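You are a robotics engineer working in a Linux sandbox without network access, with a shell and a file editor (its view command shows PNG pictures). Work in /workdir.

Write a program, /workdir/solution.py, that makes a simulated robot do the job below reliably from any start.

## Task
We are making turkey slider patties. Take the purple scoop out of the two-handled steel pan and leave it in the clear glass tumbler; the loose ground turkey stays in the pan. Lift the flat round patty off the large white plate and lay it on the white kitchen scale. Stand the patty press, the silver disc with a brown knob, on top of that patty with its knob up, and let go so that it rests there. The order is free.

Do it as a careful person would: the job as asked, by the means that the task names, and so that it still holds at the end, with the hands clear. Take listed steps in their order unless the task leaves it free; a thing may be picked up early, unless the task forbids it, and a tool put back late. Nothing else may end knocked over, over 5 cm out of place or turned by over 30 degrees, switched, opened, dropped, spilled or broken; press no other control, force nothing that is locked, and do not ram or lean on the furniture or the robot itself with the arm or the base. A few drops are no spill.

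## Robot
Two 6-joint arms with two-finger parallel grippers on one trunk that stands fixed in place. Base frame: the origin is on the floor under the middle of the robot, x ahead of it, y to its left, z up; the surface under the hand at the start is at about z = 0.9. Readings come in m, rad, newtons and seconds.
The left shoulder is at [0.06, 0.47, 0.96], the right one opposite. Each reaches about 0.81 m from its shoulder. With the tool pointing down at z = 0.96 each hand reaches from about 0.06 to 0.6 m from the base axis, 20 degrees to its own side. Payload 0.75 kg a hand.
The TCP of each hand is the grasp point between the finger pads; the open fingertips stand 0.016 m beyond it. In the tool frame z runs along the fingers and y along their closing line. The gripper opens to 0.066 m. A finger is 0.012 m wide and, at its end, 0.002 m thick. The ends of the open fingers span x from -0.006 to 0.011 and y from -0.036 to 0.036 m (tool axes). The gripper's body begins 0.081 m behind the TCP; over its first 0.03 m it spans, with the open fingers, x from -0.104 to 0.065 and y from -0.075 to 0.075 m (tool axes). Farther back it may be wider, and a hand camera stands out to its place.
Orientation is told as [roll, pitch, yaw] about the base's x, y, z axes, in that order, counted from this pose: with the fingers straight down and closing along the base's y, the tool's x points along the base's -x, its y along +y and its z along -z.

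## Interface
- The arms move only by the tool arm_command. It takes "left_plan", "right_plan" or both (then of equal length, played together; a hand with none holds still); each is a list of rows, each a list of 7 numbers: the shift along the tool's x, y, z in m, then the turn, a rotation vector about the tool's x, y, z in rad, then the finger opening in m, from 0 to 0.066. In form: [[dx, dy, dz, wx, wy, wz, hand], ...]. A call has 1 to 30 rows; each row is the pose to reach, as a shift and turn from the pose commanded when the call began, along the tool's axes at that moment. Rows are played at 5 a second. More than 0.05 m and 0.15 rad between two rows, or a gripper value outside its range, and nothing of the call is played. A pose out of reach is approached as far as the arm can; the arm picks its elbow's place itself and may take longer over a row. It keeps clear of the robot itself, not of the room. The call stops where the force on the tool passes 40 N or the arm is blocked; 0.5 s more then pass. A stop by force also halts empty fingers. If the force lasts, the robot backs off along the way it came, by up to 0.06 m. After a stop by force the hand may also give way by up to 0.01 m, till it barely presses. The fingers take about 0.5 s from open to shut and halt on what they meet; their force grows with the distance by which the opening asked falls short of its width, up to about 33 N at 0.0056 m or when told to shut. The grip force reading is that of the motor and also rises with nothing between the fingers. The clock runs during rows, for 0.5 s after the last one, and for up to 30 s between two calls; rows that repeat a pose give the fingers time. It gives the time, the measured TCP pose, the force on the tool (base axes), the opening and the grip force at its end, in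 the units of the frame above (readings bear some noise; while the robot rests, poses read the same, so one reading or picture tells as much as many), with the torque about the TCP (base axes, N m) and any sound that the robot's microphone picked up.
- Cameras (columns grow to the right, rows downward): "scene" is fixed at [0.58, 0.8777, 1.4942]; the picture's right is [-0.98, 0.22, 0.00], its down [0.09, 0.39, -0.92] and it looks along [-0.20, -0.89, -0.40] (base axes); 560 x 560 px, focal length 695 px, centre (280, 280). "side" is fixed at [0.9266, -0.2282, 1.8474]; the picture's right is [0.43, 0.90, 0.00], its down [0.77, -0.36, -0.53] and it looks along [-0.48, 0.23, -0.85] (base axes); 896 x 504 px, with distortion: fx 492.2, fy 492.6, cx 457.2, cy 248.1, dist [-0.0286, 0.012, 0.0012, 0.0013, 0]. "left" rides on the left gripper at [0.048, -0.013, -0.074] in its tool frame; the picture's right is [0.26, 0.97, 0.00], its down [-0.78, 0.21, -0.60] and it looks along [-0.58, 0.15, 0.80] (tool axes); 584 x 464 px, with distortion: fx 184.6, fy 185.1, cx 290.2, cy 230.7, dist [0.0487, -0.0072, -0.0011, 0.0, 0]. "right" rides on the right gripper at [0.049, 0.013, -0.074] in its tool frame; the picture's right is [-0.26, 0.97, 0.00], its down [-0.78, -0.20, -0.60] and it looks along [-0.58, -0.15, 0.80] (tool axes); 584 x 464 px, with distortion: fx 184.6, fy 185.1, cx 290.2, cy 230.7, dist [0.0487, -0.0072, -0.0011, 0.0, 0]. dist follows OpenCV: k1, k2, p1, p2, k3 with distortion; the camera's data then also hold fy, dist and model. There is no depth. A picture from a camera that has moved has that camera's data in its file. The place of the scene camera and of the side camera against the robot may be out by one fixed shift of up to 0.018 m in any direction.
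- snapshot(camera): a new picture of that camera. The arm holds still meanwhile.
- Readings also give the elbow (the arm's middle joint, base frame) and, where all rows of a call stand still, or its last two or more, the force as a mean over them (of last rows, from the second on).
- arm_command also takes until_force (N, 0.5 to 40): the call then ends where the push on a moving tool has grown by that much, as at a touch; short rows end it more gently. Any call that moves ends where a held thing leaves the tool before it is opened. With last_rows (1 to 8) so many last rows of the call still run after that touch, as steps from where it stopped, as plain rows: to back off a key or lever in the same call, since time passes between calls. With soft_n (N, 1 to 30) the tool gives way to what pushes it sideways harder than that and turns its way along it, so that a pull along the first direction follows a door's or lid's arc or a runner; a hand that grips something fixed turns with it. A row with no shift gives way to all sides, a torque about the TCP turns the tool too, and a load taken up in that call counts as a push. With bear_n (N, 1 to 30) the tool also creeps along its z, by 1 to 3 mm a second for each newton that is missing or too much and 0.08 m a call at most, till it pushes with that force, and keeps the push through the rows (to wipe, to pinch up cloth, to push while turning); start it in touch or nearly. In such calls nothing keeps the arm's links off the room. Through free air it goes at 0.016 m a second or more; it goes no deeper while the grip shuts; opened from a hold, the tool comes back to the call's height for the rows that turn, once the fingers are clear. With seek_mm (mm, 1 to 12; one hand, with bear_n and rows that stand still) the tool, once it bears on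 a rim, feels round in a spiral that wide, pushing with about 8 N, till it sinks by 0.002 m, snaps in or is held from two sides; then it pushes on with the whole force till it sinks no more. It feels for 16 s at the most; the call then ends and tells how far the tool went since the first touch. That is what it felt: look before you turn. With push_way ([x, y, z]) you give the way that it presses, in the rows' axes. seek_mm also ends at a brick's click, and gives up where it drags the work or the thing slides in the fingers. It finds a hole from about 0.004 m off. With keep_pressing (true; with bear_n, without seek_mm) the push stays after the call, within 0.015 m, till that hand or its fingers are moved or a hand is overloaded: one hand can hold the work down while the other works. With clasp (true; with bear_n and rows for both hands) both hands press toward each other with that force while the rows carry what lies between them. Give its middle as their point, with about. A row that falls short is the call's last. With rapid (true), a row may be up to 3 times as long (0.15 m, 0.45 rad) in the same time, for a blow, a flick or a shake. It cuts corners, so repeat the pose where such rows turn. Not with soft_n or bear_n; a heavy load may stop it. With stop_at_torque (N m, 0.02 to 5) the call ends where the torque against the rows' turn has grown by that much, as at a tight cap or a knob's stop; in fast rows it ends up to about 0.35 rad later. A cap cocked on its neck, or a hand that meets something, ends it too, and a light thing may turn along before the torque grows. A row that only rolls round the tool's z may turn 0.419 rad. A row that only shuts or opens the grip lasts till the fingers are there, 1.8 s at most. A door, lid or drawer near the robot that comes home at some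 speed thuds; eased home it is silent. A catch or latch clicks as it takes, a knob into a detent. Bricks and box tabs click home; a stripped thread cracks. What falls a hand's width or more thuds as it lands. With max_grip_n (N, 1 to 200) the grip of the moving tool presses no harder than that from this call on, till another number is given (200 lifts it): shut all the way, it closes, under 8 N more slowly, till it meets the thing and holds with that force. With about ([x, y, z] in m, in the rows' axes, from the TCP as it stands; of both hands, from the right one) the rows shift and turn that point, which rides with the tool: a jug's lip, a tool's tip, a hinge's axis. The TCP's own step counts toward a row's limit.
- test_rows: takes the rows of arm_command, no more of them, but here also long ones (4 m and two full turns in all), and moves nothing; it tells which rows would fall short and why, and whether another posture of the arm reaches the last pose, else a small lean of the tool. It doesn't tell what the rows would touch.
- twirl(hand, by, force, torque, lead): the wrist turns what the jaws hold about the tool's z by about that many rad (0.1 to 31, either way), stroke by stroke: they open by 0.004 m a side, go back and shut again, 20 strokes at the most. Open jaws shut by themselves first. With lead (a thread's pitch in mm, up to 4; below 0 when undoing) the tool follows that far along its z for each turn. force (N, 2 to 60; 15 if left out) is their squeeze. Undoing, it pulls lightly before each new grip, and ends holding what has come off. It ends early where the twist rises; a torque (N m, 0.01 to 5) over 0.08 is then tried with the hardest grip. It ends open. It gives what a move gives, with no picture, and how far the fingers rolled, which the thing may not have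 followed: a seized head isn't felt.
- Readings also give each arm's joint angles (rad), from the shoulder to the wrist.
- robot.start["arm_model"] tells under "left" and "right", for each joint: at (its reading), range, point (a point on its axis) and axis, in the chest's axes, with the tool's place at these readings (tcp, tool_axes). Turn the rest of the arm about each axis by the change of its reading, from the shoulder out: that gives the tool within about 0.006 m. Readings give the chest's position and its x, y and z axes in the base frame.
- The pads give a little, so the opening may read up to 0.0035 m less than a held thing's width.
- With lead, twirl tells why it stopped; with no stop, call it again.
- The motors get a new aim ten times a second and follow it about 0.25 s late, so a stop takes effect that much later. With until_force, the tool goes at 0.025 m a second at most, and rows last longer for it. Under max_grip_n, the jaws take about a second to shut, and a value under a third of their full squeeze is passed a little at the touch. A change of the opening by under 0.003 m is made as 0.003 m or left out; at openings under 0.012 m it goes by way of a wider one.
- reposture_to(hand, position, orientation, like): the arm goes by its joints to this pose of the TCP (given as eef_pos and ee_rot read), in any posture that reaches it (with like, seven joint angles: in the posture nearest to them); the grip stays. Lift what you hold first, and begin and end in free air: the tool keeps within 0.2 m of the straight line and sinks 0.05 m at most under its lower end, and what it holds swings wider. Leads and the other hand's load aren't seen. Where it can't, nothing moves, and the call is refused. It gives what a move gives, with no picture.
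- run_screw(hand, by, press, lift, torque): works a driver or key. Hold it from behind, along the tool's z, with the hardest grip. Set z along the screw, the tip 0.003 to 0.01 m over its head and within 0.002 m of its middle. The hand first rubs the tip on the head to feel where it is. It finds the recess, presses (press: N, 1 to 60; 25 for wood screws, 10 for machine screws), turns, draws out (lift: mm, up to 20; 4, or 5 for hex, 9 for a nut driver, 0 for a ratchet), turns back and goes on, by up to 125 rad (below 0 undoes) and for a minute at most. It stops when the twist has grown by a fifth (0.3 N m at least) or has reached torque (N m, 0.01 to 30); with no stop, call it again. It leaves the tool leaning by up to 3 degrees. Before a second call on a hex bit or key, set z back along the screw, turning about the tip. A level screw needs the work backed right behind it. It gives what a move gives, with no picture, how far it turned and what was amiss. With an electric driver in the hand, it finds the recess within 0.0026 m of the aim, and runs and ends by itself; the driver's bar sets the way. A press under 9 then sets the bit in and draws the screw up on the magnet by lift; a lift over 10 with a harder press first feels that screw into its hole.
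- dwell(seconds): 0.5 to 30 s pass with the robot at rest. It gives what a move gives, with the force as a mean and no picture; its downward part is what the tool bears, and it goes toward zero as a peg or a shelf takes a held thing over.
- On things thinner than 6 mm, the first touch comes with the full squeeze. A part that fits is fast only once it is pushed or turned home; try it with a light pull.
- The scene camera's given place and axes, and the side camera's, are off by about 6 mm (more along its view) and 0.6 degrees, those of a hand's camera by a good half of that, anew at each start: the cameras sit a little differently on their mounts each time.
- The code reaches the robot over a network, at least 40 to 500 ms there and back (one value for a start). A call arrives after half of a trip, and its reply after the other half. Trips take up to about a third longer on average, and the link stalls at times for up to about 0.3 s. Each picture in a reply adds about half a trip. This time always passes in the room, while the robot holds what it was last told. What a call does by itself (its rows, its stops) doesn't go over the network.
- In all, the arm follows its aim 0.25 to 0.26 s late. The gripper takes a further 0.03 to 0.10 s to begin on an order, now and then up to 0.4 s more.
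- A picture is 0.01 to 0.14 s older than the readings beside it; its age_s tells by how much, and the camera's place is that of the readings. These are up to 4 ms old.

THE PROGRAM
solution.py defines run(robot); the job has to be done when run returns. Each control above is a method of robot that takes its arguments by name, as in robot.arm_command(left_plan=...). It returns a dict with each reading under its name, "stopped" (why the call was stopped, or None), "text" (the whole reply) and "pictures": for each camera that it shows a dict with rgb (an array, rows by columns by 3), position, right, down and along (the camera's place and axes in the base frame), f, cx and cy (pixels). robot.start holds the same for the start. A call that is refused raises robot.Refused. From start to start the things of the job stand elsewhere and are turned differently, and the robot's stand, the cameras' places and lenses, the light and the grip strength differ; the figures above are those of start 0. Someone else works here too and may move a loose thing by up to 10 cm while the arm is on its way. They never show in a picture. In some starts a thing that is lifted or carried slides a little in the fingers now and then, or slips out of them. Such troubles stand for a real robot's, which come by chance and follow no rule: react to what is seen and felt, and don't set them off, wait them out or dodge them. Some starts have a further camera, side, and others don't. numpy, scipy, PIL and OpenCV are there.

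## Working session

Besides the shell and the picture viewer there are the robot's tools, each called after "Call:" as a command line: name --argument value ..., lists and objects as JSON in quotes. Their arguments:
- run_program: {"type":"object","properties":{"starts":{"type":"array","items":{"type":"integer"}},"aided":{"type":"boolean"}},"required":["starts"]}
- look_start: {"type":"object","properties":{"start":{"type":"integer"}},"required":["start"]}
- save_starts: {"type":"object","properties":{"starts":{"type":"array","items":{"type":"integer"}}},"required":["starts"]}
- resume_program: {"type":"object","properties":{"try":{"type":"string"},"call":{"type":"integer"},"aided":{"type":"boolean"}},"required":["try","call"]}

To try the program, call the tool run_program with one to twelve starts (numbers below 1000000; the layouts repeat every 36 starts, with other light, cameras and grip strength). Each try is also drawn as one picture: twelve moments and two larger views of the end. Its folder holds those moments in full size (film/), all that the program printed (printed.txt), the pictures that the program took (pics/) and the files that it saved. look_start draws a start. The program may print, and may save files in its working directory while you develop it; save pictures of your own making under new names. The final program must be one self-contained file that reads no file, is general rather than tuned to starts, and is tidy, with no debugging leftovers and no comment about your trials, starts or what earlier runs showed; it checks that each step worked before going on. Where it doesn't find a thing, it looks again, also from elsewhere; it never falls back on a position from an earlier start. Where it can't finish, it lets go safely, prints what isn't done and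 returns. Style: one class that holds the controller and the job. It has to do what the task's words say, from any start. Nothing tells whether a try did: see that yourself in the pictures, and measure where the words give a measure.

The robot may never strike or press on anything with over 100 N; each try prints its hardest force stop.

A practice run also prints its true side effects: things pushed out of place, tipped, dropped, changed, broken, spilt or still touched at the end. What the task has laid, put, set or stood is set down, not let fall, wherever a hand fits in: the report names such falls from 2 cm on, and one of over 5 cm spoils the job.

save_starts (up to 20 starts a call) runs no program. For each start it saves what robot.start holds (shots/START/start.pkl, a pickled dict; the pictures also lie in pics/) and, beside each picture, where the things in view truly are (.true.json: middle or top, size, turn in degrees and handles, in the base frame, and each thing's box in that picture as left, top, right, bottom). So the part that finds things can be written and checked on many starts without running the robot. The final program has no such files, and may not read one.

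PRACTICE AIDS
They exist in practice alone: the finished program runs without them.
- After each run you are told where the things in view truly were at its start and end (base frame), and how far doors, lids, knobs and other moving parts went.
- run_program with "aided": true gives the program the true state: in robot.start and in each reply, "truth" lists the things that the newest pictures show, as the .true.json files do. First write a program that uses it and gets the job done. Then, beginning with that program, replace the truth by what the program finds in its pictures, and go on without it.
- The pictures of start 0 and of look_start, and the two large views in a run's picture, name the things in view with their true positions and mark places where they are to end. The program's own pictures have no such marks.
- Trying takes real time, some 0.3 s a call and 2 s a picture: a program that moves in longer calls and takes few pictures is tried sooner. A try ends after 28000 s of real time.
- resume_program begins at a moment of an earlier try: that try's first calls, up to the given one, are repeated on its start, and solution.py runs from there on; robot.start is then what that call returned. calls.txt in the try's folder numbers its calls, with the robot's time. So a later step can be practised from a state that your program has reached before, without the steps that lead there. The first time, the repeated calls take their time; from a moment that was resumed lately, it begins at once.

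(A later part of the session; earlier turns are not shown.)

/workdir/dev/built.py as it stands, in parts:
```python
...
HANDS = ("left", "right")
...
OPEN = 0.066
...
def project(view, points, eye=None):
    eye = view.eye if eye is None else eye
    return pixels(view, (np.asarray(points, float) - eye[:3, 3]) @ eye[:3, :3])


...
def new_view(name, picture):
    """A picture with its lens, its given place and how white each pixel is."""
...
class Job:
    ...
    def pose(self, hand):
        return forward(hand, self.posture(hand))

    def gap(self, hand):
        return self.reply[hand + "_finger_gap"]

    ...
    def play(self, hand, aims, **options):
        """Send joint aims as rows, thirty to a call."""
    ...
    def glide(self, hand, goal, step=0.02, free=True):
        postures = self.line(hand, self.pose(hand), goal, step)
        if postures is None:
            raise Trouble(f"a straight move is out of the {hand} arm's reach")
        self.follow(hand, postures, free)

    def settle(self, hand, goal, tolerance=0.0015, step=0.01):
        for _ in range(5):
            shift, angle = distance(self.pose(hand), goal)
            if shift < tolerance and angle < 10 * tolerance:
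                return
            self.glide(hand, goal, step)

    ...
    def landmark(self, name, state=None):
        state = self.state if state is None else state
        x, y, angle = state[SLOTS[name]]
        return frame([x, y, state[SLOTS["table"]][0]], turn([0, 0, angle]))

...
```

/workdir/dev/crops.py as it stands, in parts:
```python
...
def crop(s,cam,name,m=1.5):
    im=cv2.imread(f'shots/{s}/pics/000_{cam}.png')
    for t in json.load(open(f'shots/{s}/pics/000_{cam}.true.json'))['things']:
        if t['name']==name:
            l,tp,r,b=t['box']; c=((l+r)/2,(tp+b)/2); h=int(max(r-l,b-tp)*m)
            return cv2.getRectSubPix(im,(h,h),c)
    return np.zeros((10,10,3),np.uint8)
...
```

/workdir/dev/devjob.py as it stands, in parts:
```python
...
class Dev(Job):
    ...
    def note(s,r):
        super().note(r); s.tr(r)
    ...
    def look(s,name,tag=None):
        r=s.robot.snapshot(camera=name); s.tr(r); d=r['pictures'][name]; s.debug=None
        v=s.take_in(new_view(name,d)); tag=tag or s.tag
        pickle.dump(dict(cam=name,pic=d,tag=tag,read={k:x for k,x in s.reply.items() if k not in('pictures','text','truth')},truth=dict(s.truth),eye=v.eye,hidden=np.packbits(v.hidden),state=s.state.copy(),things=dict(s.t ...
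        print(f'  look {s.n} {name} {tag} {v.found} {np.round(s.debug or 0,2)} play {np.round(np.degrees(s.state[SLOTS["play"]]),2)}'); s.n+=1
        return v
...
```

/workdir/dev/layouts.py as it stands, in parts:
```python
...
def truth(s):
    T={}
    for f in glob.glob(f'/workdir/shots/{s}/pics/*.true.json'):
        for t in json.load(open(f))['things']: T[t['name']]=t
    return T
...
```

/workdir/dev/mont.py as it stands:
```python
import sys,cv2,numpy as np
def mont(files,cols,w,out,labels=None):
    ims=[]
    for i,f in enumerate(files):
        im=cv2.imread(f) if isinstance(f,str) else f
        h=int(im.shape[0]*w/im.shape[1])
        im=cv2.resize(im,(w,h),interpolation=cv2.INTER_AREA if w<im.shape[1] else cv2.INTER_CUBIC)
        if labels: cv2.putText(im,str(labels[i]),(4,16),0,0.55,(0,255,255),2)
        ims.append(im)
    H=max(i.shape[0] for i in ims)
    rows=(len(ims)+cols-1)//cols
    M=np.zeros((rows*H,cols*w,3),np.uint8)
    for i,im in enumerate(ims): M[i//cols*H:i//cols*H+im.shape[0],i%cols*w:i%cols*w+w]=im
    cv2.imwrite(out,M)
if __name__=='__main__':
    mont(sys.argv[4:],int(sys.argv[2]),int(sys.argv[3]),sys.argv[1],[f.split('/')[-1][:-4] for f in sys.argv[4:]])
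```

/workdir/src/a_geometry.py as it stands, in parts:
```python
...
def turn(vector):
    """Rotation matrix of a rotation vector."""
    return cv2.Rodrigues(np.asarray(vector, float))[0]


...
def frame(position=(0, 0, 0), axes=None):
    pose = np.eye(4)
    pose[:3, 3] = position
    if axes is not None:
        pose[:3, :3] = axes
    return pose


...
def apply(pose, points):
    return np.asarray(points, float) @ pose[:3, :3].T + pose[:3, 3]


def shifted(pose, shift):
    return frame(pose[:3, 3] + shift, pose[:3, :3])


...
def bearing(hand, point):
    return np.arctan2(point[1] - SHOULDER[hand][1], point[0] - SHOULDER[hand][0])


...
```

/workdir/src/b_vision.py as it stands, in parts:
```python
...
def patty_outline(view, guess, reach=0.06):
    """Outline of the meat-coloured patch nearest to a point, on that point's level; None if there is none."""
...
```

```bash
cd /workdir; cat > dev/crop.py <<'E'
# montage of crops: hand views around the fingers, fixed views around a named thing
import sys,glob,pickle; sys.path.insert(0,'dev')
from mont import *
from built import *
out,name=sys.argv[1:3]; F=[f for a in sys.argv[3:] for f in sorted(glob.glob(a))]; I=[]
for f in F:
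    r=pickle.load(open(f,'rb')); im=r['pic']['rgb'][...,::-1]
    if r['cam'] in HANDS: I.append(im[80:320,172:412].copy())
    else:
        u,v=project(new_view(r['cam'],r['pic']),np.array(r['truth'][name]['centre'])); w=60 if r['cam']=='scene' else 50
        I.append(cv2.getRectSubPix(np.ascontiguousarray(im),(2*w,2*w),(float(u),float(v))))
mont(I,min(5,len(I)),300,out,[f.split('/')[-1][4:-4] for f in F])
E
R=$(ls -d runs/* | tail -1); grep -v look $R/log.txt | cut -c1-200; python3 dev/crop.py pics/a.png 'turkey patty' "$R/snap*"
```

```text
down      t=67.6 [ 0.451  -0.3894  0.9216] err [-0.6 -0.5  0.1] [-0.1  0.2  0.1] lag [-3  1 -6 -1  8 -6] gap 0.0658 gf 0.0 F [6.9, -1.9, 14.3] q [ 0.19  0.21  1.77  0.09  1.16 -0.69]
shut0.056 t=69.6 [ 0.4507 -0.389   0.9215]  lag [-2  0 -5 -1  8 -7] gap 0.0611 gf 4.2 F [0.4, -1.0, 11.9] q [ 0.19  0.21  1.77  0.09  1.16 -0.69]
    [0.45, -0.38, 0.915] [[0.484, -0.377, 0.912], [0.442, -0.346, 0.915], [0.415, -0.379, 0.911], [0.442, -0.413, 0.916]] 0.924
shut0.048 t=72.1 [ 0.4507 -0.3889  0.9215]  lag [-2  0 -5 -1  8 -4] gap 0.0585 gf 4.9 F [0.5, -1.0, 13.6] q [ 0.19  0.21  1.77  0.09  1.16 -0.69]
    [0.45, -0.38, 0.915] [[0.484, -0.376, 0.912], [0.442, -0.346, 0.915], [0.415, -0.379, 0.911], [0.441, -0.413, 0.916]] 0.924
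shut0.04  t=74.2 [ 0.451  -0.3885  0.9217]  lag [-1  1 -6 -1  9 -3] gap 0.0554 gf 4.1 F [2.2, 0.4, 12.6] q [ 0.19  0.21  1.76  0.09  1.16 -0.69]
    [0.45, -0.38, 0.915] [[0.484, -0.376, 0.912], [0.442, -0.346, 0.915], [0.415, -0.379, 0.911], [0.441, -0.413, 0.916]] 0.925
shut0.032 t=76.4 [ 0.4509 -0.3885  0.9217]  lag [-1  1 -6 -1  9 -3] gap 0.0554 gf 3.9 F [1.5, 0.5, 12.5] q [ 0.19  0.21  1.76  0.09  1.16 -0.69]
    [0.45, -0.38, 0.915] [[0.484, -0.376, 0.912], [0.442, -0.346, 0.915], [0.415, -0.379, 0.911], [0.441, -0.413, 0.916]] 0.925
shut0.024 t=78.6 [ 0.4509 -0.3884  0.9217]  lag [-1  1 -6 -1  9 -3] gap 0.0551 gf 4.0 F [1.4, 0.0, 12.0] q [ 0.19  0.21  1.76  0.09  1.16 -0.69]
    [0.45, -0.38, 0.915] [[0.484, -0.376, 0.912], [0.442, -0.346, 0.915], [0.415, -0.379, 0.911], [0.441, -0.413, 0.916]] 0.925
shut0.0   t=80.8 [ 0.4508 -0.3884  0.9217]  lag [-1  0 -5  0  7 -4] gap 0.0525 gf 5.1 F [1.9, 1.0, 13.9] q [ 0.19  0.21  1.77  0.09  1.16 -0.69]
    [0.45, -0.38, 0.915] [[0.484, -0.376, 0.912], [0.443, -0.346, 0.915], [0.415, -0.385, 0.916], [0.441, -0.413, 0.915]] 0.925
up        t=85.5 [ 0.4503 -0.3891  0.9703] err [-1.3 -0.3 -1.2] [-0.1  0.2 -0.2] lag [ 1 40 12 -1  0  2] gap 0.0304 gf 3.0 F [0.9, 0.4, -10.0] q [ 0.19  0.16  1.67  0.09  1.31 -0.68]
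    [0.449, -0.379, 0.948] [[0.481, -0.368, 0.942], [0.45, -0.347, 0.94], [0.418, -0.394, 0.943], [0.437, -0.414, 0.949]] 0.966
up        t=93.1 [ 0.4516 -0.389   0.9736] err [-0.  -0.1  2.1] [ 0.  -0.3 -0.4] lag [ 2 36  7 -1  1  6] gap 0.0 gf 12.3 F [7.8, 1.8, -3.2] q [ 0.19  0.15  1.66  0.09  1.31 -0.68]
    [0.456, -0.383, 0.944] [[0.485, -0.365, 0.937], [0.446, -0.354, 0.939], [0.434, -0.404, 0.945], [0.463, -0.421, 0.943]] 0.964
    [0.481, -0.401, 0.918] [[0.513, -0.375, 0.924], [0.47, -0.367, 0.921], [0.456, -0.431, 0.914], [0.49, -0.441, 0.925]] 0.932
```

View /workdir/pics/a.png

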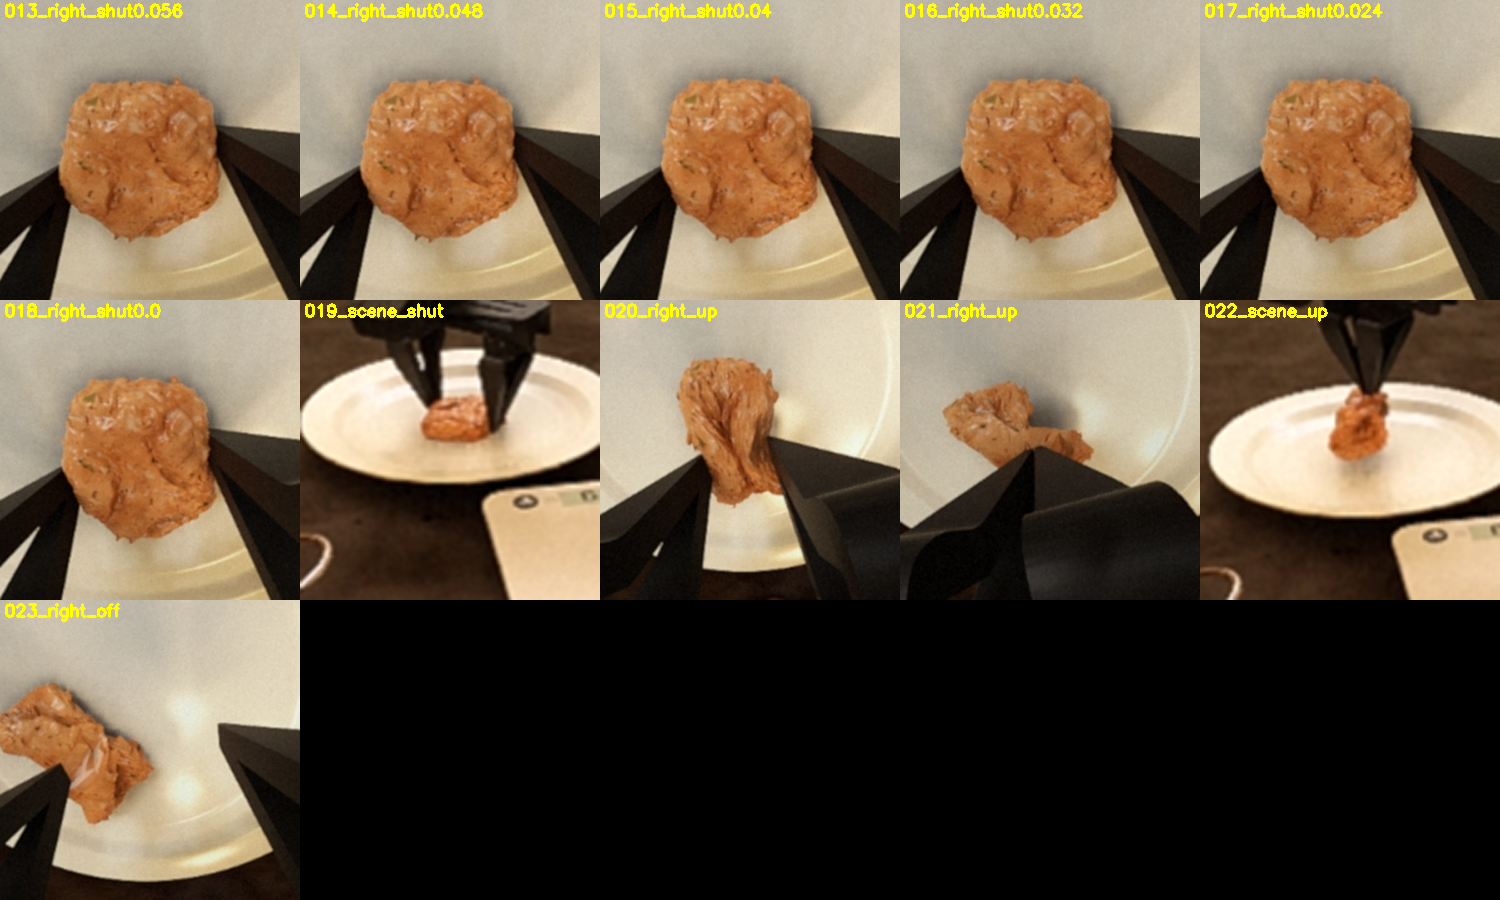

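```bash
cd /workdir; cat > dev/pexp.py <<'E'
from devjob import *
class P:
    def __init__(s,robot,mark='008_start0/mark_hover.pkl'):
        s.j=j=Dev(robot,mark); s.h='right'; s.c=j.more['c']; s.ax=j.more['ax']
        s.low=frame(s.c*[1,1,0]+[0,0,j.table+0.0055+0.016],s.ax)
    def tr(s,f,*a):
        for k in range(4):
            try: return f(*a)
            except Trouble as e: print('   !',str(e)[22:75]); s.j.aim[s.h]=s.j.joints[s.h].copy()
    def z(s,z,step=0.004,free=False): s.tr(s.j.glide,s.h,shifted(s.low,[0,0,z]),step,free)
    def grip(s,op,f=6): s.tr(s.j.grip,s.h,op,f)
    def wait(s,n=25): s.tr(lambda:s.j.play(s.h,[s.j.aim[s.h]]*n))
    def see(s,tag,scene=True):
        j=s.j; j.look(s.h,tag)
        if scene: j.look('scene',tag)
        t=j.truth['turkey patty']; print(f"{tag:8s} tip {1e3*(j.pose(s.h)[2,3]-0.016-j.table):.1f} gap {j.gap(s.h)} gf {j.reply[s.h+'_grip_force']} Fz {j.reply[s.h+'_force'][2]}",t['centre'],[c[2] for c in t['corners']],t['top_z'])
E
cat > solution.py <<'E'
import sys; sys.path.insert(0,'/workdir/dev')
from pexp import *
def run(robot):
    p=P(robot); p.z(0); p.grip(0.055); p.z(0.014); p.see('raise'); p.grip(0.044); p.see('g44'); p.z(0); p.see('down')
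    p.z(0.05); p.see('up'); p.wait(); p.wait(); p.see('wait'); p.z(0.003); p.grip(OPEN); p.see('open'); p.z(0.04); p.see('off')
E
cat > dev/last.sh <<'E'
cd /workdir; R=$(ls -d runs/* | tail -1); grep -v look $R/log.txt | cut -c1-200; python3 dev/crop.py pics/a.png "${1:-turkey patty}" "$R/snap*right*" "$R/snap*left*" "$R/snap*scene*"
E
sed -i 's/mont(I,min(5,len(I)),300/mont(I,min(7,len(I)),220/' dev/crop.py
```

```text
(no output)
```

Call:
resume_program --try "008_start0" --call 33 --aided true

```text
start 0: the program ran to its end; ended at 111 s after 26 calls; force stops 0; side effects: none; picture: runs/011_start0/film.png
truly, at the start (base frame, m): purple portion scoop middle [0.654, -0.123, 0.984], turned 45.0 degrees; tumbler middle [0.469, 0.105, 0.946], turned -35.0 degrees; turkey patty middle [0.45, -0.38, 0.915]; kitchen scale pan top [0.37, -0.112, 0.918], turned 0.0 degrees; patty press middle [0.305, 0.119, 0.937], turned -180.0 degrees; kitchen scale middle [0.37, -0.13, 0.909], turned 0.0 degrees; kitchen scale tare button middle [0.425, -0.216, 0.919], slid to -0.0 (shut 0.0, open 0.002); white patty plate middle [0.45, -0.38, 0.912], turned -90.0 degrees
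truly, at the end (base frame, m): purple portion scoop middle [0.654, -0.123, 0.984], turned 45.0 degrees; tumbler middle [0.469, 0.105, 0.946], turned -35.0 degrees; turkey patty middle [0.433, -0.399, 0.918]; kitchen scale pan top [0.37, -0.112, 0.918], turned 0.0 degrees; patty press middle [0.305, 0.119, 0.937], turned -180.0 degrees; white patty plate middle [0.45, -0.38, 0.912], turned -90.0 degrees; kitchen scale tare button middle [0.425, -0.216, 0.919], slid to -0.0 (shut 0.0, open 0.002); kitchen scale middle [0.37, -0.13, 0.909], turned 0.0 degrees; ground turkey lump middle [0.669, -0.04, 0.934]; ground turkey lump middle [0.741, -0.098, 0.942]; ground turkey lump middle [0.714, -0.069, 0.941]; ground turkey lump middle [0.762, -0.075, 0.941]; ground turkey scrap middle [0.665, 0.006, 0.935]; ground turkey lump middle [0.736, -0.044, 0.94]; steel mixing pan middle [0.751, -0.05, 0.969], turned -90.0 degrees
truly, parts that move: kitchen scale tare button slides from 0 (shut) to 2 (open) mm: -0 at the start, -0 to -0 on the way, -0 at the end
```

```bash
bash /workdir/dev/last.sh
```

```text
raise    tip 18.0 gap 0.0554 gf 0.6 Fz -9.3 [0.45, -0.379, 0.919] [0.918, 0.923, 0.919, 0.917] 0.931
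   !  stopped in row 1 (right hand): the held thing left t
g44      tip 20.6 gap 0.0437 gf 0.6 Fz -0.6 [0.451, -0.378, 0.919] [0.91, 0.915, 0.921, 0.917] 0.933
down     tip 12.6 gap 0.0437 gf 1.4 Fz 8.0 [0.451, -0.378, 0.916] [0.918, 0.92, 0.917, 0.915] 0.928
up       tip 60.6 gap 0.0434 gf 0.0 Fz -9.5 [0.446, -0.386, 0.949] [0.947, 0.932, 0.971, 0.969] 0.98
wait     tip 66.6 gap 0.0434 gf 0.3 Fz -5.4 [0.446, -0.387, 0.949] [0.947, 0.933, 0.971, 0.968] 0.979
open     tip 14.5 gap 0.0658 gf 0.1 Fz 6.3 [0.433, -0.399, 0.918] [0.917, 0.928, 0.919, 0.915] 0.932
off      tip 51.9 gap 0.0658 gf 0.1 Fz -9.6 [0.433, -0.399, 0.918] [0.917, 0.928, 0.919, 0.915] 0.932
```

View /workdir/pics/a.png

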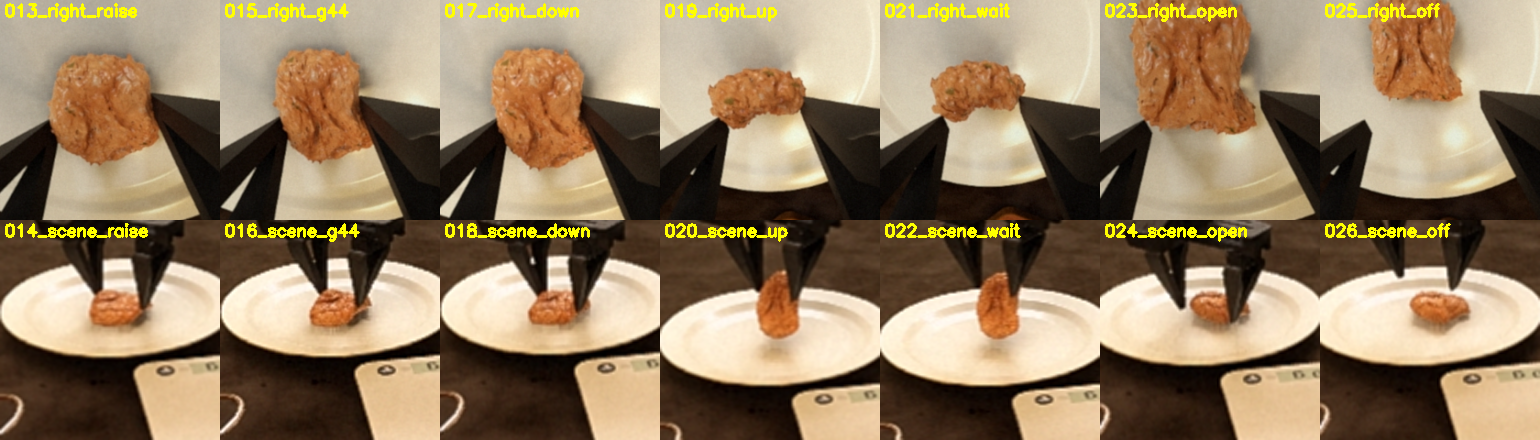

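```bash
cd /workdir; sed -i 's/s.j.aim\[s.h\]=s.j.joints\[s.h\].copy()/s.j.reset_aim(s.h)/' dev/pexp.py
python3 - <<'E'
s=open('/workdir/dev/pexp.py').read()
s=s.replace("j=s.j; j.look(s.h,tag)","j=s.j; j.note(j.robot.dwell(seconds=0.7)); j.look(s.h,tag)")
s+='''    def toscale(s,z):
        j=s.j; t=apply(j.landmark('scale'),[0,0.018,0.018+0.016]); s.low=frame(t,turn([0,0,bearing(s.h,t)-bearing(s.h,s.c)])@s.ax); s.z(z,0.02,True)
'''
open('/workdir/dev/pexp.py','w').write(s)
E
cat > solution.py <<'E'
import sys; sys.path.insert(0,'/workdir/dev')
from pexp import *
def run(robot):
    p=P(robot); p.z(0); p.grip(0.056); p.see('shut'); p.z(0.015); p.see('z15'); p.z(0.05); p.see('z50')
    p.toscale(0.04); p.see('over'); p.z(0.004); p.see('set'); p.grip(OPEN); p.see('open'); p.z(0.06); p.see('off')
E
```

```text
(no output)
```

Call:
resume_program --try "008_start0" --call 33 --aided true

```text
start 0: the program ran to its end; ended at 112 s after 31 calls; force stops 0; side effects: none; picture: runs/012_start0/film.png
truly, at the start (base frame, m): purple portion scoop middle [0.654, -0.123, 0.984], turned 45.0 degrees; tumbler middle [0.469, 0.105, 0.946], turned -35.0 degrees; turkey patty middle [0.45, -0.38, 0.915]; kitchen scale pan top [0.37, -0.112, 0.918], turned 0.0 degrees; patty press middle [0.305, 0.119, 0.937], turned -180.0 degrees; kitchen scale middle [0.37, -0.13, 0.909], turned 0.0 degrees; kitchen scale tare button middle [0.425, -0.216, 0.919], slid to -0.0 (shut 0.0, open 0.002); white patty plate middle [0.45, -0.38, 0.912], turned -90.0 degrees
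truly, at the end (base frame, m): purple portion scoop middle [0.654, -0.123, 0.984], turned 45.0 degrees; tumbler middle [0.469, 0.105, 0.946], turned -35.0 degrees; turkey patty middle [0.439, -0.38, 0.915]; kitchen scale pan top [0.37, -0.112, 0.918], turned 0.0 degrees; patty press middle [0.305, 0.119, 0.937], turned -180.0 degrees; kitchen scale middle [0.37, -0.13, 0.909], turned 0.0 degrees; kitchen scale tare button middle [0.425, -0.216, 0.919], slid to -0.0 (shut 0.0, open 0.002); white patty plate middle [0.45, -0.38, 0.912], turned -90.0 degrees; ground turkey lump middle [0.669, -0.04, 0.934]; ground turkey scrap middle [0.665, 0.006, 0.935]; ground turkey lump middle [0.714, -0.069, 0.941]; ground turkey scrap middle [0.694, 0.013, 0.923]; ground turkey lump middle [0.711, -0.009, 0.927]; ground turkey lump middle [0.741, -0.098, 0.942]; ground turkey lump middle [0.736, -0.044, 0.94]; steel mixing pan middle [0.751, -0.05, 0.969], turned -90.0 degrees
truly, parts that move: kitchen scale tare button slides from 0 (shut) to 2 (open) mm: -0 at the start, -0 to -0 on the way, -0 at the end
```

```bash
bash /workdir/dev/last.sh
```

```text
shut     tip 5.5 gap 0.0606 gf 3.8 Fz 13.1 [0.45, -0.38, 0.915] [0.912, 0.915, 0.911, 0.916] 0.924
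   !  stopped in row 4 (right hand): the held thing left t
z15      tip 17.9 gap 0.0556 gf 0.6 Fz -1.9 [0.45, -0.38, 0.918] [0.917, 0.922, 0.92, 0.916] 0.93
z50      tip 53.4 gap 0.0556 gf 0.1 Fz -8.4 [0.439, -0.38, 0.915] [0.913, 0.917, 0.913, 0.915] 0.925
over     tip 56.5 gap 0.0556 gf 0.0 Fz -4.0 [0.439, -0.38, 0.915] [0.913, 0.917, 0.913, 0.915] 0.925
set      tip 19.5 gap 0.0556 gf 0.0 Fz 5.3 [0.439, -0.38, 0.915] [0.913, 0.917, 0.913, 0.915] 0.925
open     tip 18.9 gap 0.065 gf 0.0 Fz 11.9 [0.439, -0.38, 0.915] [0.913, 0.917, 0.913, 0.915] 0.925
off      tip 76.9 gap 0.0655 gf 0.1 Fz -7.2 [0.439, -0.38, 0.915] [0.913, 0.917, 0.913, 0.915] 0.925
```

View /workdir/pics/a.png

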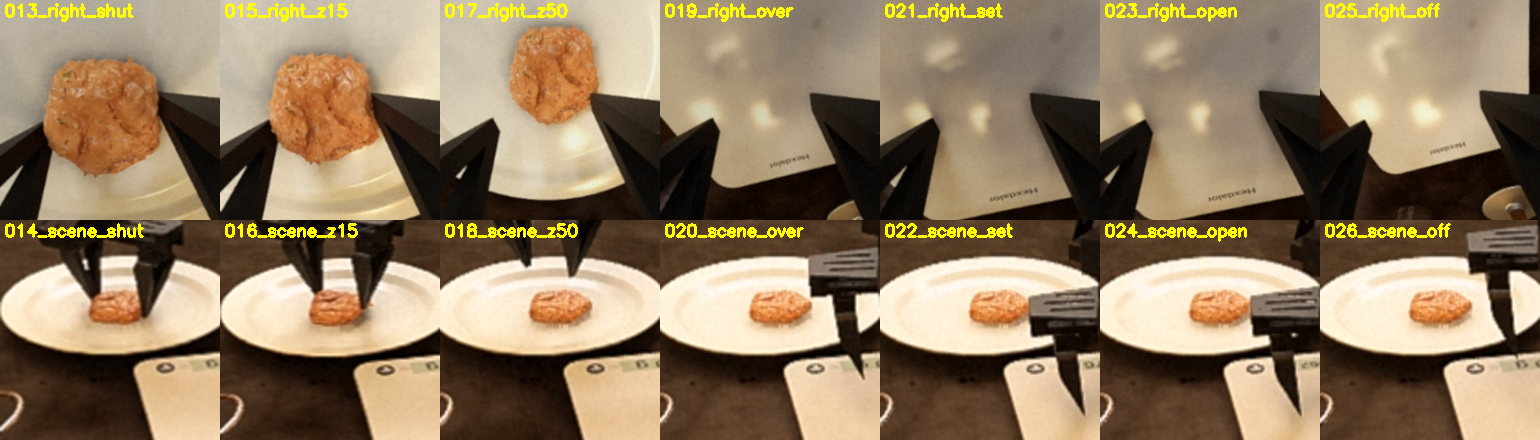

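```bash
cd /workdir; cat > solution.py <<'E'
import sys; sys.path.insert(0,'/workdir/dev')
from pexp import *
def run(robot):
    p=P(robot); p.grip(0.036); 
    for z in (0.014,0.008,0.002,-0.004,-0.012):
        p.z(z); p.see(f'z{z}',False)
    for op in (0.024,0.012,0.0): p.grip(op,10); p.see(f'g{op}',False)
    p.z(0.015); p.see('z15'); p.z(0.06); p.see('z60')
    p.toscale(0.05); p.see('over'); p.z(0.012); p.see('set'); p.grip(0.04); p.see('open'); p.z(0.06); p.see('off')
E
```

```text
(no output)
```

Call:
resume_program --try "008_start0" --call 33 --aided true

```text
start 0: the program ran to its end; ended at 138 s after 49 calls; force stops 0; side effects: none; picture: runs/013_start0/film.png
truly, at the start (base frame, m): purple portion scoop middle [0.654, -0.123, 0.984], turned 45.0 degrees; tumbler middle [0.469, 0.105, 0.946], turned -35.0 degrees; turkey patty middle [0.45, -0.38, 0.915]; kitchen scale pan top [0.37, -0.112, 0.918], turned 0.0 degrees; patty press middle [0.305, 0.119, 0.937], turned -180.0 degrees; kitchen scale middle [0.37, -0.13, 0.909], turned 0.0 degrees; kitchen scale tare button middle [0.425, -0.216, 0.919], slid to -0.0 (shut 0.0, open 0.002); white patty plate middle [0.45, -0.38, 0.912], turned -90.0 degrees
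truly, at the end (base frame, m): purple portion scoop middle [0.654, -0.123, 0.984], turned 45.0 degrees; tumbler middle [0.469, 0.105, 0.946], turned -35.0 degrees; turkey patty middle [0.364, -0.113, 0.926]; kitchen scale pan top [0.37, -0.112, 0.918], turned 0.0 degrees; patty press middle [0.305, 0.119, 0.937], turned -180.0 degrees; kitchen scale middle [0.37, -0.13, 0.909], turned 0.0 degrees; kitchen scale tare button middle [0.425, -0.216, 0.919], slid to -0.0 (shut 0.0, open 0.002); white patty plate middle [0.45, -0.38, 0.912], turned -90.0 degrees; ground turkey lump middle [0.669, -0.04, 0.934]; ground turkey scrap middle [0.665, 0.006, 0.935]; ground turkey lump middle [0.714, -0.069, 0.941]; ground turkey scrap middle [0.694, 0.013, 0.923]; ground turkey lump middle [0.711, -0.009, 0.927]; ground turkey lump middle [0.741, -0.098, 0.942]; ground turkey lump middle [0.736, -0.044, 0.94]; steel mixing pan middle [0.751, -0.05, 0.969], turned -90.0 degrees
truly, parts that move: kitchen scale tare button slides from 0 (shut) to 2 (open) mm: -0 at the start, -0 to -0 on the way, -0 at the end
```

```bash
bash /workdir/dev/last.sh
```

```text
z0.014   tip 19.0 gap 0.0361 gf 0.6 Fz 8.0 [0.45, -0.38, 0.914] [0.913, 0.915, 0.915, 0.91] 0.923
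z0.008   tip 15.9 gap 0.0364 gf 0.6 Fz 9.9 [0.451, -0.379, 0.914] [0.909, 0.915, 0.914, 0.916] 0.923
z0.002   tip 12.7 gap 0.0364 gf 1.0 Fz 14.0 [0.451, -0.379, 0.913] [0.909, 0.916, 0.908, 0.917] 0.924
z-0.004  tip 10.7 gap 0.0364 gf 1.3 Fz 17.9 [0.452, -0.379, 0.913] [0.911, 0.916, 0.912, 0.908] 0.925
z-0.012  tip 8.6 gap 0.0364 gf 1.1 Fz 26.9 [0.454, -0.378, 0.913] [0.907, 0.918, 0.913, 0.907] 0.925
g0.024   tip 8.0 gap 0.0247 gf 3.9 Fz 24.9 [0.454, -0.378, 0.913] [0.911, 0.919, 0.914, 0.908] 0.927
g0.012   tip 7.9 gap 0.0164 gf 8.0 Fz 20.8 [0.454, -0.378, 0.914] [0.912, 0.921, 0.916, 0.911] 0.928
g0.0     tip 7.7 gap 0.0112 gf 9.0 Fz 20.9 [0.454, -0.378, 0.914] [0.912, 0.917, 0.918, 0.911] 0.929
z15      tip 20.6 gap 0.0047 gf 11.7 Fz -5.8 [0.45, -0.378, 0.925] [0.918, 0.926, 0.927, 0.922] 0.942
z60      tip 62.9 gap 0.0044 gf 10.7 Fz -9.2 [0.449, -0.379, 0.966] [0.96, 0.964, 0.969, 0.965] 0.985
over     tip 62.5 gap 0.0044 gf 10.3 Fz -5.1 [0.365, -0.112, 0.964] [0.956, 0.96, 0.966, 0.963] 0.983
set      tip 26.8 gap 0.0044 gf 10.7 Fz 5.8 [0.364, -0.113, 0.928] [0.922, 0.925, 0.929, 0.927] 0.947
open     tip 25.0 gap 0.0403 gf 0.0 Fz 2.7 [0.364, -0.113, 0.927] [0.924, 0.922, 0.925, 0.925] 0.945
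off      tip 78.3 gap 0.0403 gf 0.1 Fz -7.5 [0.364, -0.113, 0.926] [0.924, 0.922, 0.926, 0.925] 0.944
```

View /workdir/pics/a.png

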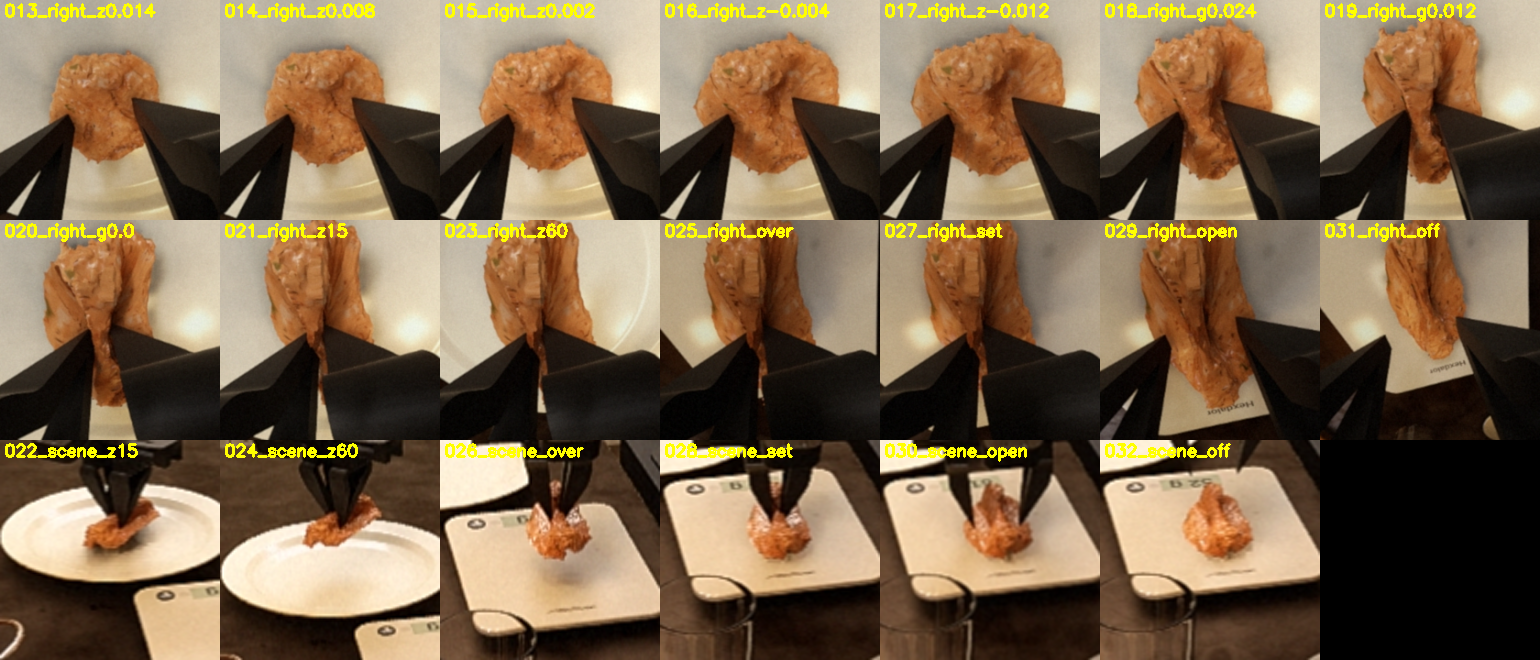

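```bash
cd /workdir; cat > solution.py <<'E'
import sys; sys.path.insert(0,'/workdir/dev')
from pexp import *
def run(robot):
    L=open('/workdir/dev/queue.txt').read().splitlines(); open('/workdir/dev/queue.txt','w').write('\n'.join(L[1:]))
    p=P(robot); print('##',L[0]); exec(L[0],globals(),dict(p=p,j=p.j,h='right'))
E
cat >> dev/pexp.py <<'E'
    def lift(s):
        s.see('shut',False); s.z(0.006,0.002); s.see('z6',False); s.z(0.014,0.003); s.see('z14',False); s.z(0.04); s.see('z40'); s.wait(); s.see('wait')
E
cat > dev/lastn.sh <<'E'
cd /workdir; A=(); for R in $(ls -d runs/* | tail -$1); do echo $R; grep -v look $R/log.txt | cut -c1-170; A+=("$R/snap*right*" "$R/snap*scene*"); done; python3 dev/crop.py pics/a.png "turkey patty" "${A[@]}"
E
cat > dev/queue.txt <<'E'
p.z(0); p.grip(0,1.5); p.lift()
p.z(0); p.grip(0,3); p.lift()
p.z(0); p.grip(0.047,12); p.lift()
E
```

```text
(no output)
```

Call:
resume_program --try "008_start0" --call 33 --aided true

```text
start 0: the program ran to its end; ended at 95 s after 18 calls; force stops 0; side effects: patty is still touched; picture: runs/014_start0/film.png
truly, at the start (base frame, m): purple portion scoop middle [0.654, -0.123, 0.984], turned 45.0 degrees; tumbler middle [0.469, 0.105, 0.946], turned -35.0 degrees; turkey patty middle [0.45, -0.38, 0.915]; kitchen scale pan top [0.37, -0.112, 0.918], turned 0.0 degrees; patty press middle [0.305, 0.119, 0.937], turned -180.0 degrees; kitchen scale middle [0.37, -0.13, 0.909], turned 0.0 degrees; kitchen scale tare button middle [0.425, -0.216, 0.919], slid to -0.0 (shut 0.0, open 0.002); white patty plate middle [0.45, -0.38, 0.912], turned -90.0 degrees
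truly, at the end (base frame, m): purple portion scoop middle [0.654, -0.123, 0.984], turned 45.0 degrees; tumbler middle [0.469, 0.105, 0.946], turned -35.0 degrees; turkey patty middle [0.45, -0.38, 0.931]; kitchen scale pan top [0.37, -0.112, 0.918], turned 0.0 degrees; patty press middle [0.305, 0.119, 0.937], turned -180.0 degrees; white patty plate middle [0.45, -0.38, 0.912], turned -90.0 degrees; kitchen scale tare button middle [0.425, -0.216, 0.919], slid to -0.0 (shut 0.0, open 0.002); kitchen scale middle [0.37, -0.13, 0.909], turned 0.0 degrees; ground turkey lump middle [0.669, -0.04, 0.934]; ground turkey lump middle [0.741, -0.098, 0.942]; ground turkey lump middle [0.714, -0.069, 0.941]; ground turkey lump middle [0.762, -0.075, 0.941]; ground turkey scrap middle [0.665, 0.006, 0.935]; ground turkey lump middle [0.736, -0.044, 0.94]; steel mixing pan middle [0.751, -0.05, 0.969], turned -90.0 degrees
truly, parts that move: kitchen scale tare button slides from 0 (shut) to 2 (open) mm: -0 at the start, -0 to -0 on the way, -0 at the end
```

Call:
resume_program --try "008_start0" --call 33 --aided true

```text
start 0: the program ran to its end; ended at 95 s after 18 calls; force stops 0; side effects: patty is still touched; picture: runs/015_start0/film.png
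truly, at the start (base frame, m): purple portion scoop middle [0.654, -0.123, 0.984], turned 45.0 degrees; tumbler middle [0.469, 0.105, 0.946], turned -35.0 degrees; turkey patty middle [0.45, -0.38, 0.915]; kitchen scale pan top [0.37, -0.112, 0.918], turned 0.0 degrees; patty press middle [0.305, 0.119, 0.937], turned -180.0 degrees; kitchen scale middle [0.37, -0.13, 0.909], turned 0.0 degrees; kitchen scale tare button middle [0.425, -0.216, 0.919], slid to -0.0 (shut 0.0, open 0.002); white patty plate middle [0.45, -0.38, 0.912], turned -90.0 degrees
truly, at the end (base frame, m): purple portion scoop middle [0.654, -0.123, 0.984], turned 45.0 degrees; tumbler middle [0.469, 0.105, 0.946], turned -35.0 degrees; turkey patty middle [0.453, -0.379, 0.947]; kitchen scale pan top [0.37, -0.112, 0.918], turned 0.0 degrees; patty press middle [0.305, 0.119, 0.937], turned -180.0 degrees; white patty plate middle [0.45, -0.38, 0.912], turned -90.0 degrees; kitchen scale tare button middle [0.425, -0.216, 0.919], slid to -0.0 (shut 0.0, open 0.002); kitchen scale middle [0.37, -0.13, 0.909], turned 0.0 degrees; ground turkey lump middle [0.669, -0.04, 0.934]; ground turkey lump middle [0.741, -0.098, 0.942]; ground turkey lump middle [0.714, -0.069, 0.941]; ground turkey lump middle [0.762, -0.075, 0.941]; ground turkey scrap middle [0.665, 0.006, 0.935]; ground turkey lump middle [0.736, -0.044, 0.94]; steel mixing pan middle [0.751, -0.05, 0.969], turned -90.0 degrees
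truly, parts that move: kitchen scale tare button slides from 0 (shut) to 2 (open) mm: -0 at the start, -0 to -0 on the way, -0 at the end
```

Call:
resume_program --try "008_start0" --call 33 --aided true

```text
start 0: the program ran to its end; ended at 99 s after 20 calls; force stops 0; side effects: none; picture: runs/016_start0/film.png
truly, at the start (base frame, m): purple portion scoop middle [0.654, -0.123, 0.984], turned 45.0 degrees; tumbler middle [0.469, 0.105, 0.946], turned -35.0 degrees; turkey patty middle [0.45, -0.38, 0.915]; kitchen scale pan top [0.37, -0.112, 0.918], turned 0.0 degrees; patty press middle [0.305, 0.119, 0.937], turned -180.0 degrees; kitchen scale middle [0.37, -0.13, 0.909], turned 0.0 degrees; kitchen scale tare button middle [0.425, -0.216, 0.919], slid to -0.0 (shut 0.0, open 0.002); white patty plate middle [0.45, -0.38, 0.912], turned -90.0 degrees
truly, at the end (base frame, m): purple portion scoop middle [0.654, -0.123, 0.984], turned 45.0 degrees; tumbler middle [0.469, 0.105, 0.946], turned -35.0 degrees; turkey patty middle [0.451, -0.38, 0.939]; kitchen scale pan top [0.37, -0.112, 0.918], turned 0.0 degrees; patty press middle [0.305, 0.119, 0.937], turned -180.0 degrees; white patty plate middle [0.45, -0.38, 0.912], turned -90.0 degrees; kitchen scale tare button middle [0.425, -0.216, 0.919], slid to -0.0 (shut 0.0, open 0.002); kitchen scale middle [0.37, -0.13, 0.909], turned 0.0 degrees; ground turkey lump middle [0.669, -0.04, 0.934]; ground turkey lump middle [0.741, -0.098, 0.942]; ground turkey lump middle [0.714, -0.069, 0.941]; ground turkey lump middle [0.762, -0.075, 0.941]; ground turkey scrap middle [0.665, 0.006, 0.935]; ground turkey lump middle [0.736, -0.044, 0.94]; steel mixing pan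 middle [0.751, -0.05, 0.969], turned -90.0 degrees
truly, parts that move: kitchen scale tare button slides from 0 (shut) to 2 (open) mm: -0 at the start, -0 to -0 on the way, -0 at the end
```

```bash
bash /workdir/dev/lastn.sh 3
```

```text
runs/014_start0
## p.z(0); p.grip(0,1.5); p.lift()
shut     tip 5.5 gap 0.0637 gf 2.5 Fz 13.9 [0.45, -0.38, 0.915] [0.912, 0.915, 0.911, 0.916] 0.924
z6       tip 12.2 gap 0.0463 gf 1.1 Fz -6.8 [0.45, -0.379, 0.917] [0.919, 0.919, 0.918, 0.916] 0.929
z14      tip 19.6 gap 0.038 gf 1.2 Fz -9.0 [0.45, -0.379, 0.92] [0.92, 0.915, 0.921, 0.917] 0.935
z40      tip 45.1 gap 0.0317 gf 0.9 Fz -8.0 [0.448, -0.381, 0.935] [0.921, 0.933, 0.935, 0.942] 0.955
wait     tip 48.4 gap 0.0083 gf 1.7 Fz -2.8 [0.45, -0.38, 0.931] [0.92, 0.921, 0.936, 0.931] 0.954
runs/015_start0
## p.z(0); p.grip(0,3); p.lift()
shut     tip 5.5 gap 0.0637 gf 2.5 Fz 13.9 [0.45, -0.38, 0.915] [0.912, 0.915, 0.911, 0.916] 0.924
z6       tip 12.6 gap 0.0372 gf 2.2 Fz -6.9 [0.451, -0.378, 0.917] [0.91, 0.911, 0.919, 0.916] 0.931
z14      tip 20.5 gap 0.0257 gf 1.7 Fz -7.5 [0.451, -0.379, 0.922] [0.921, 0.919, 0.921, 0.918] 0.939
z40      tip 45.0 gap 0.0224 gf 1.5 Fz -8.0 [0.451, -0.379, 0.945] [0.942, 0.939, 0.942, 0.942] 0.965
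wait     tip 48.3 gap 0.019 gf 2.0 Fz -5.7 [0.453, -0.379, 0.947] [0.944, 0.94, 0.943, 0.943] 0.969
runs/016_start0
## p.z(0); p.grip(0.047,12); p.lift()
shut     tip 5.5 gap 0.0484 gf 5.2 Fz 12.0 [0.45, -0.38, 0.915] [0.918, 0.915, 0.916, 0.915] 0.926
   !  stopped in row 4 (right hand): the held thing left t
z6       tip 11.2 gap 0.0468 gf 0.8 Fz -4.3 [0.451, -0.379, 0.917] [0.919, 0.92, 0.92, 0.916] 0.93
z14      tip 18.8 gap 0.0468 gf 0.6 Fz -9.1 [0.451, -0.38, 0.921] [0.92, 0.925, 0.923, 0.919] 0.934
z40      tip 43.6 gap 0.0468 gf 0.5 Fz -9.4 [0.451, -0.38, 0.942] [0.935, 0.943, 0.946, 0.943] 0.957
wait     tip 46.7 gap 0.0468 gf 0.9 Fz -5.4 [0.451, -0.381, 0.939] [0.924, 0.938, 0.948, 0.947] 0.956
```

View /workdir/pics/a.png

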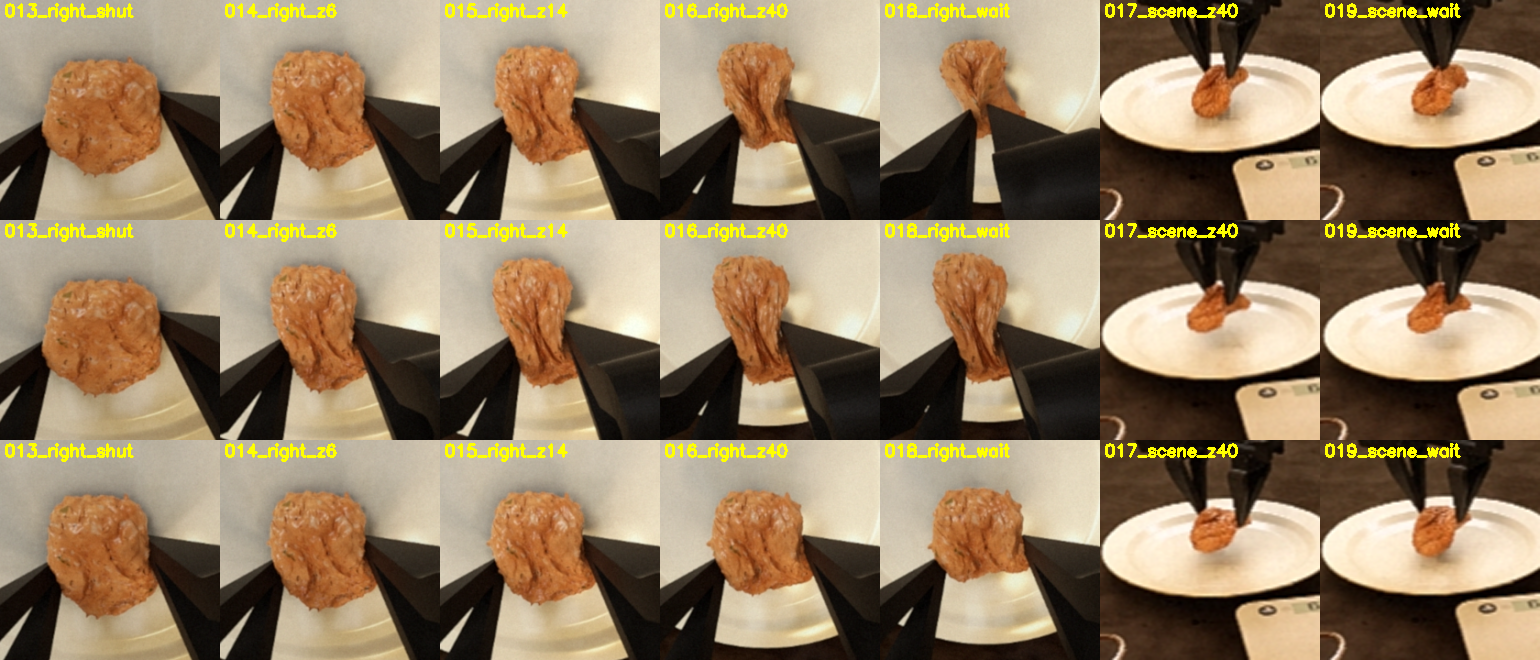

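```bash
cd /workdir; cat >> dev/pexp.py <<'E'
    def trial(s,tilt,op,fwd=0.0,up=0.0,turnby=0.0):
        j=s.j; h=s.h; v=j.look(h,'pre'); o=patty_outline(v,s.c); 
        m=cv2.moments(o[:,:2].astype(np.float32)*1000); cen=np.array([m['m10'],m['m01'],0])/m['m00']/1000
        ax=turn([0,0,turnby])@s.ax; y=ax[:,1]; f=-ax[:,0]; l=o@y; cen=cen+y*((l.max()+l.min())/2-cen@y); print('cen',cen,s.c,'w',l.max()-l.min())
        s.ax=ax@turn([0,-tilt,0]); depth=0.016*np.cos(tilt)+0.011*np.sin(tilt); zt=(depth-0.009-0.0025*np.sin(tilt))/np.cos(tilt); off=zt*np.sin(tilt)-0.0025*np.cos(tilt)
        assert s.ax[:,2]@f>=-1e-6
        s.low=frame(cen+f*(fwd-off)+[0,0,j.table+0.0058+up+depth],s.ax)
        g=shifted(s.low,[0,0,0.026]); j.glide(h,g,0.01); j.settle(h,g,0.001); s.z(0); s.grip(op,12); s.see('shut',False); s.z(0.012,0.003); s.z(0.045); s.see('up')
        t=apply(j.landmark('scale'),[0,0.018,0.018+depth]); s.low=frame(t,turn([0,0,bearing(h,t)-bearing(h,s.c)])@s.ax); s.z(0.033,0.02,True); s.wait(); s.see('over')
        s.z(0.003); s.grip(OPEN); s.z(0.04); s.see('off',False)
E
cat > dev/queue.txt <<'E'
p.trial(0,0.046)
p.trial(0.6,0.051)
p.trial(0.6,0.045)
E
sed -i 's/mont(I,min(7,len(I)),220/mont(I,min(7,len(I)),200/' dev/crop.py
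```

```text
(no output)
```

Call:
resume_program --try "008_start0" --call 33 --aided true

```text
start 0: the program ran to its end; ended at 112 s after 25 calls; force stops 0; side effects: none; picture: runs/017_start0/film.png
truly, at the start (base frame, m): purple portion scoop middle [0.654, -0.123, 0.984], turned 45.0 degrees; tumbler middle [0.469, 0.105, 0.946], turned -35.0 degrees; turkey patty middle [0.45, -0.38, 0.915]; kitchen scale pan top [0.37, -0.112, 0.918], turned 0.0 degrees; patty press middle [0.305, 0.119, 0.937], turned -180.0 degrees; kitchen scale middle [0.37, -0.13, 0.909], turned 0.0 degrees; kitchen scale tare button middle [0.425, -0.216, 0.919], slid to -0.0 (shut 0.0, open 0.002); white patty plate middle [0.45, -0.38, 0.912], turned -90.0 degrees
truly, at the end (base frame, m): purple portion scoop middle [0.654, -0.123, 0.984], turned 45.0 degrees; tumbler middle [0.469, 0.105, 0.946], turned -35.0 degrees; turkey patty middle [0.367, -0.115, 0.927]; kitchen scale pan top [0.37, -0.112, 0.918], turned 0.0 degrees; patty press middle [0.305, 0.119, 0.937], turned -180.0 degrees; kitchen scale middle [0.37, -0.13, 0.909], turned 0.0 degrees; kitchen scale tare button middle [0.425, -0.216, 0.919], slid to -0.0 (shut 0.0, open 0.002); white patty plate middle [0.45, -0.38, 0.912], turned -90.0 degrees; ground turkey lump middle [0.669, -0.04, 0.934]; ground turkey scrap middle [0.665, 0.006, 0.935]; ground turkey lump middle [0.714, -0.069, 0.941]; ground turkey scrap middle [0.694, 0.013, 0.923]; ground turkey lump middle [0.711, -0.009, 0.927]; ground turkey lump middle [0.741, -0.098, 0.942]; ground turkey lump middle [0.736, -0.044, 0.94]; steel mixing pan middle [0.751, -0.05, 0.969], turned -90.0 degrees
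truly, parts that move: kitchen scale tare button slides from 0 (shut) to 2 (open) mm: -0 at the start, -0 to -0 on the way, -0 at the end
```

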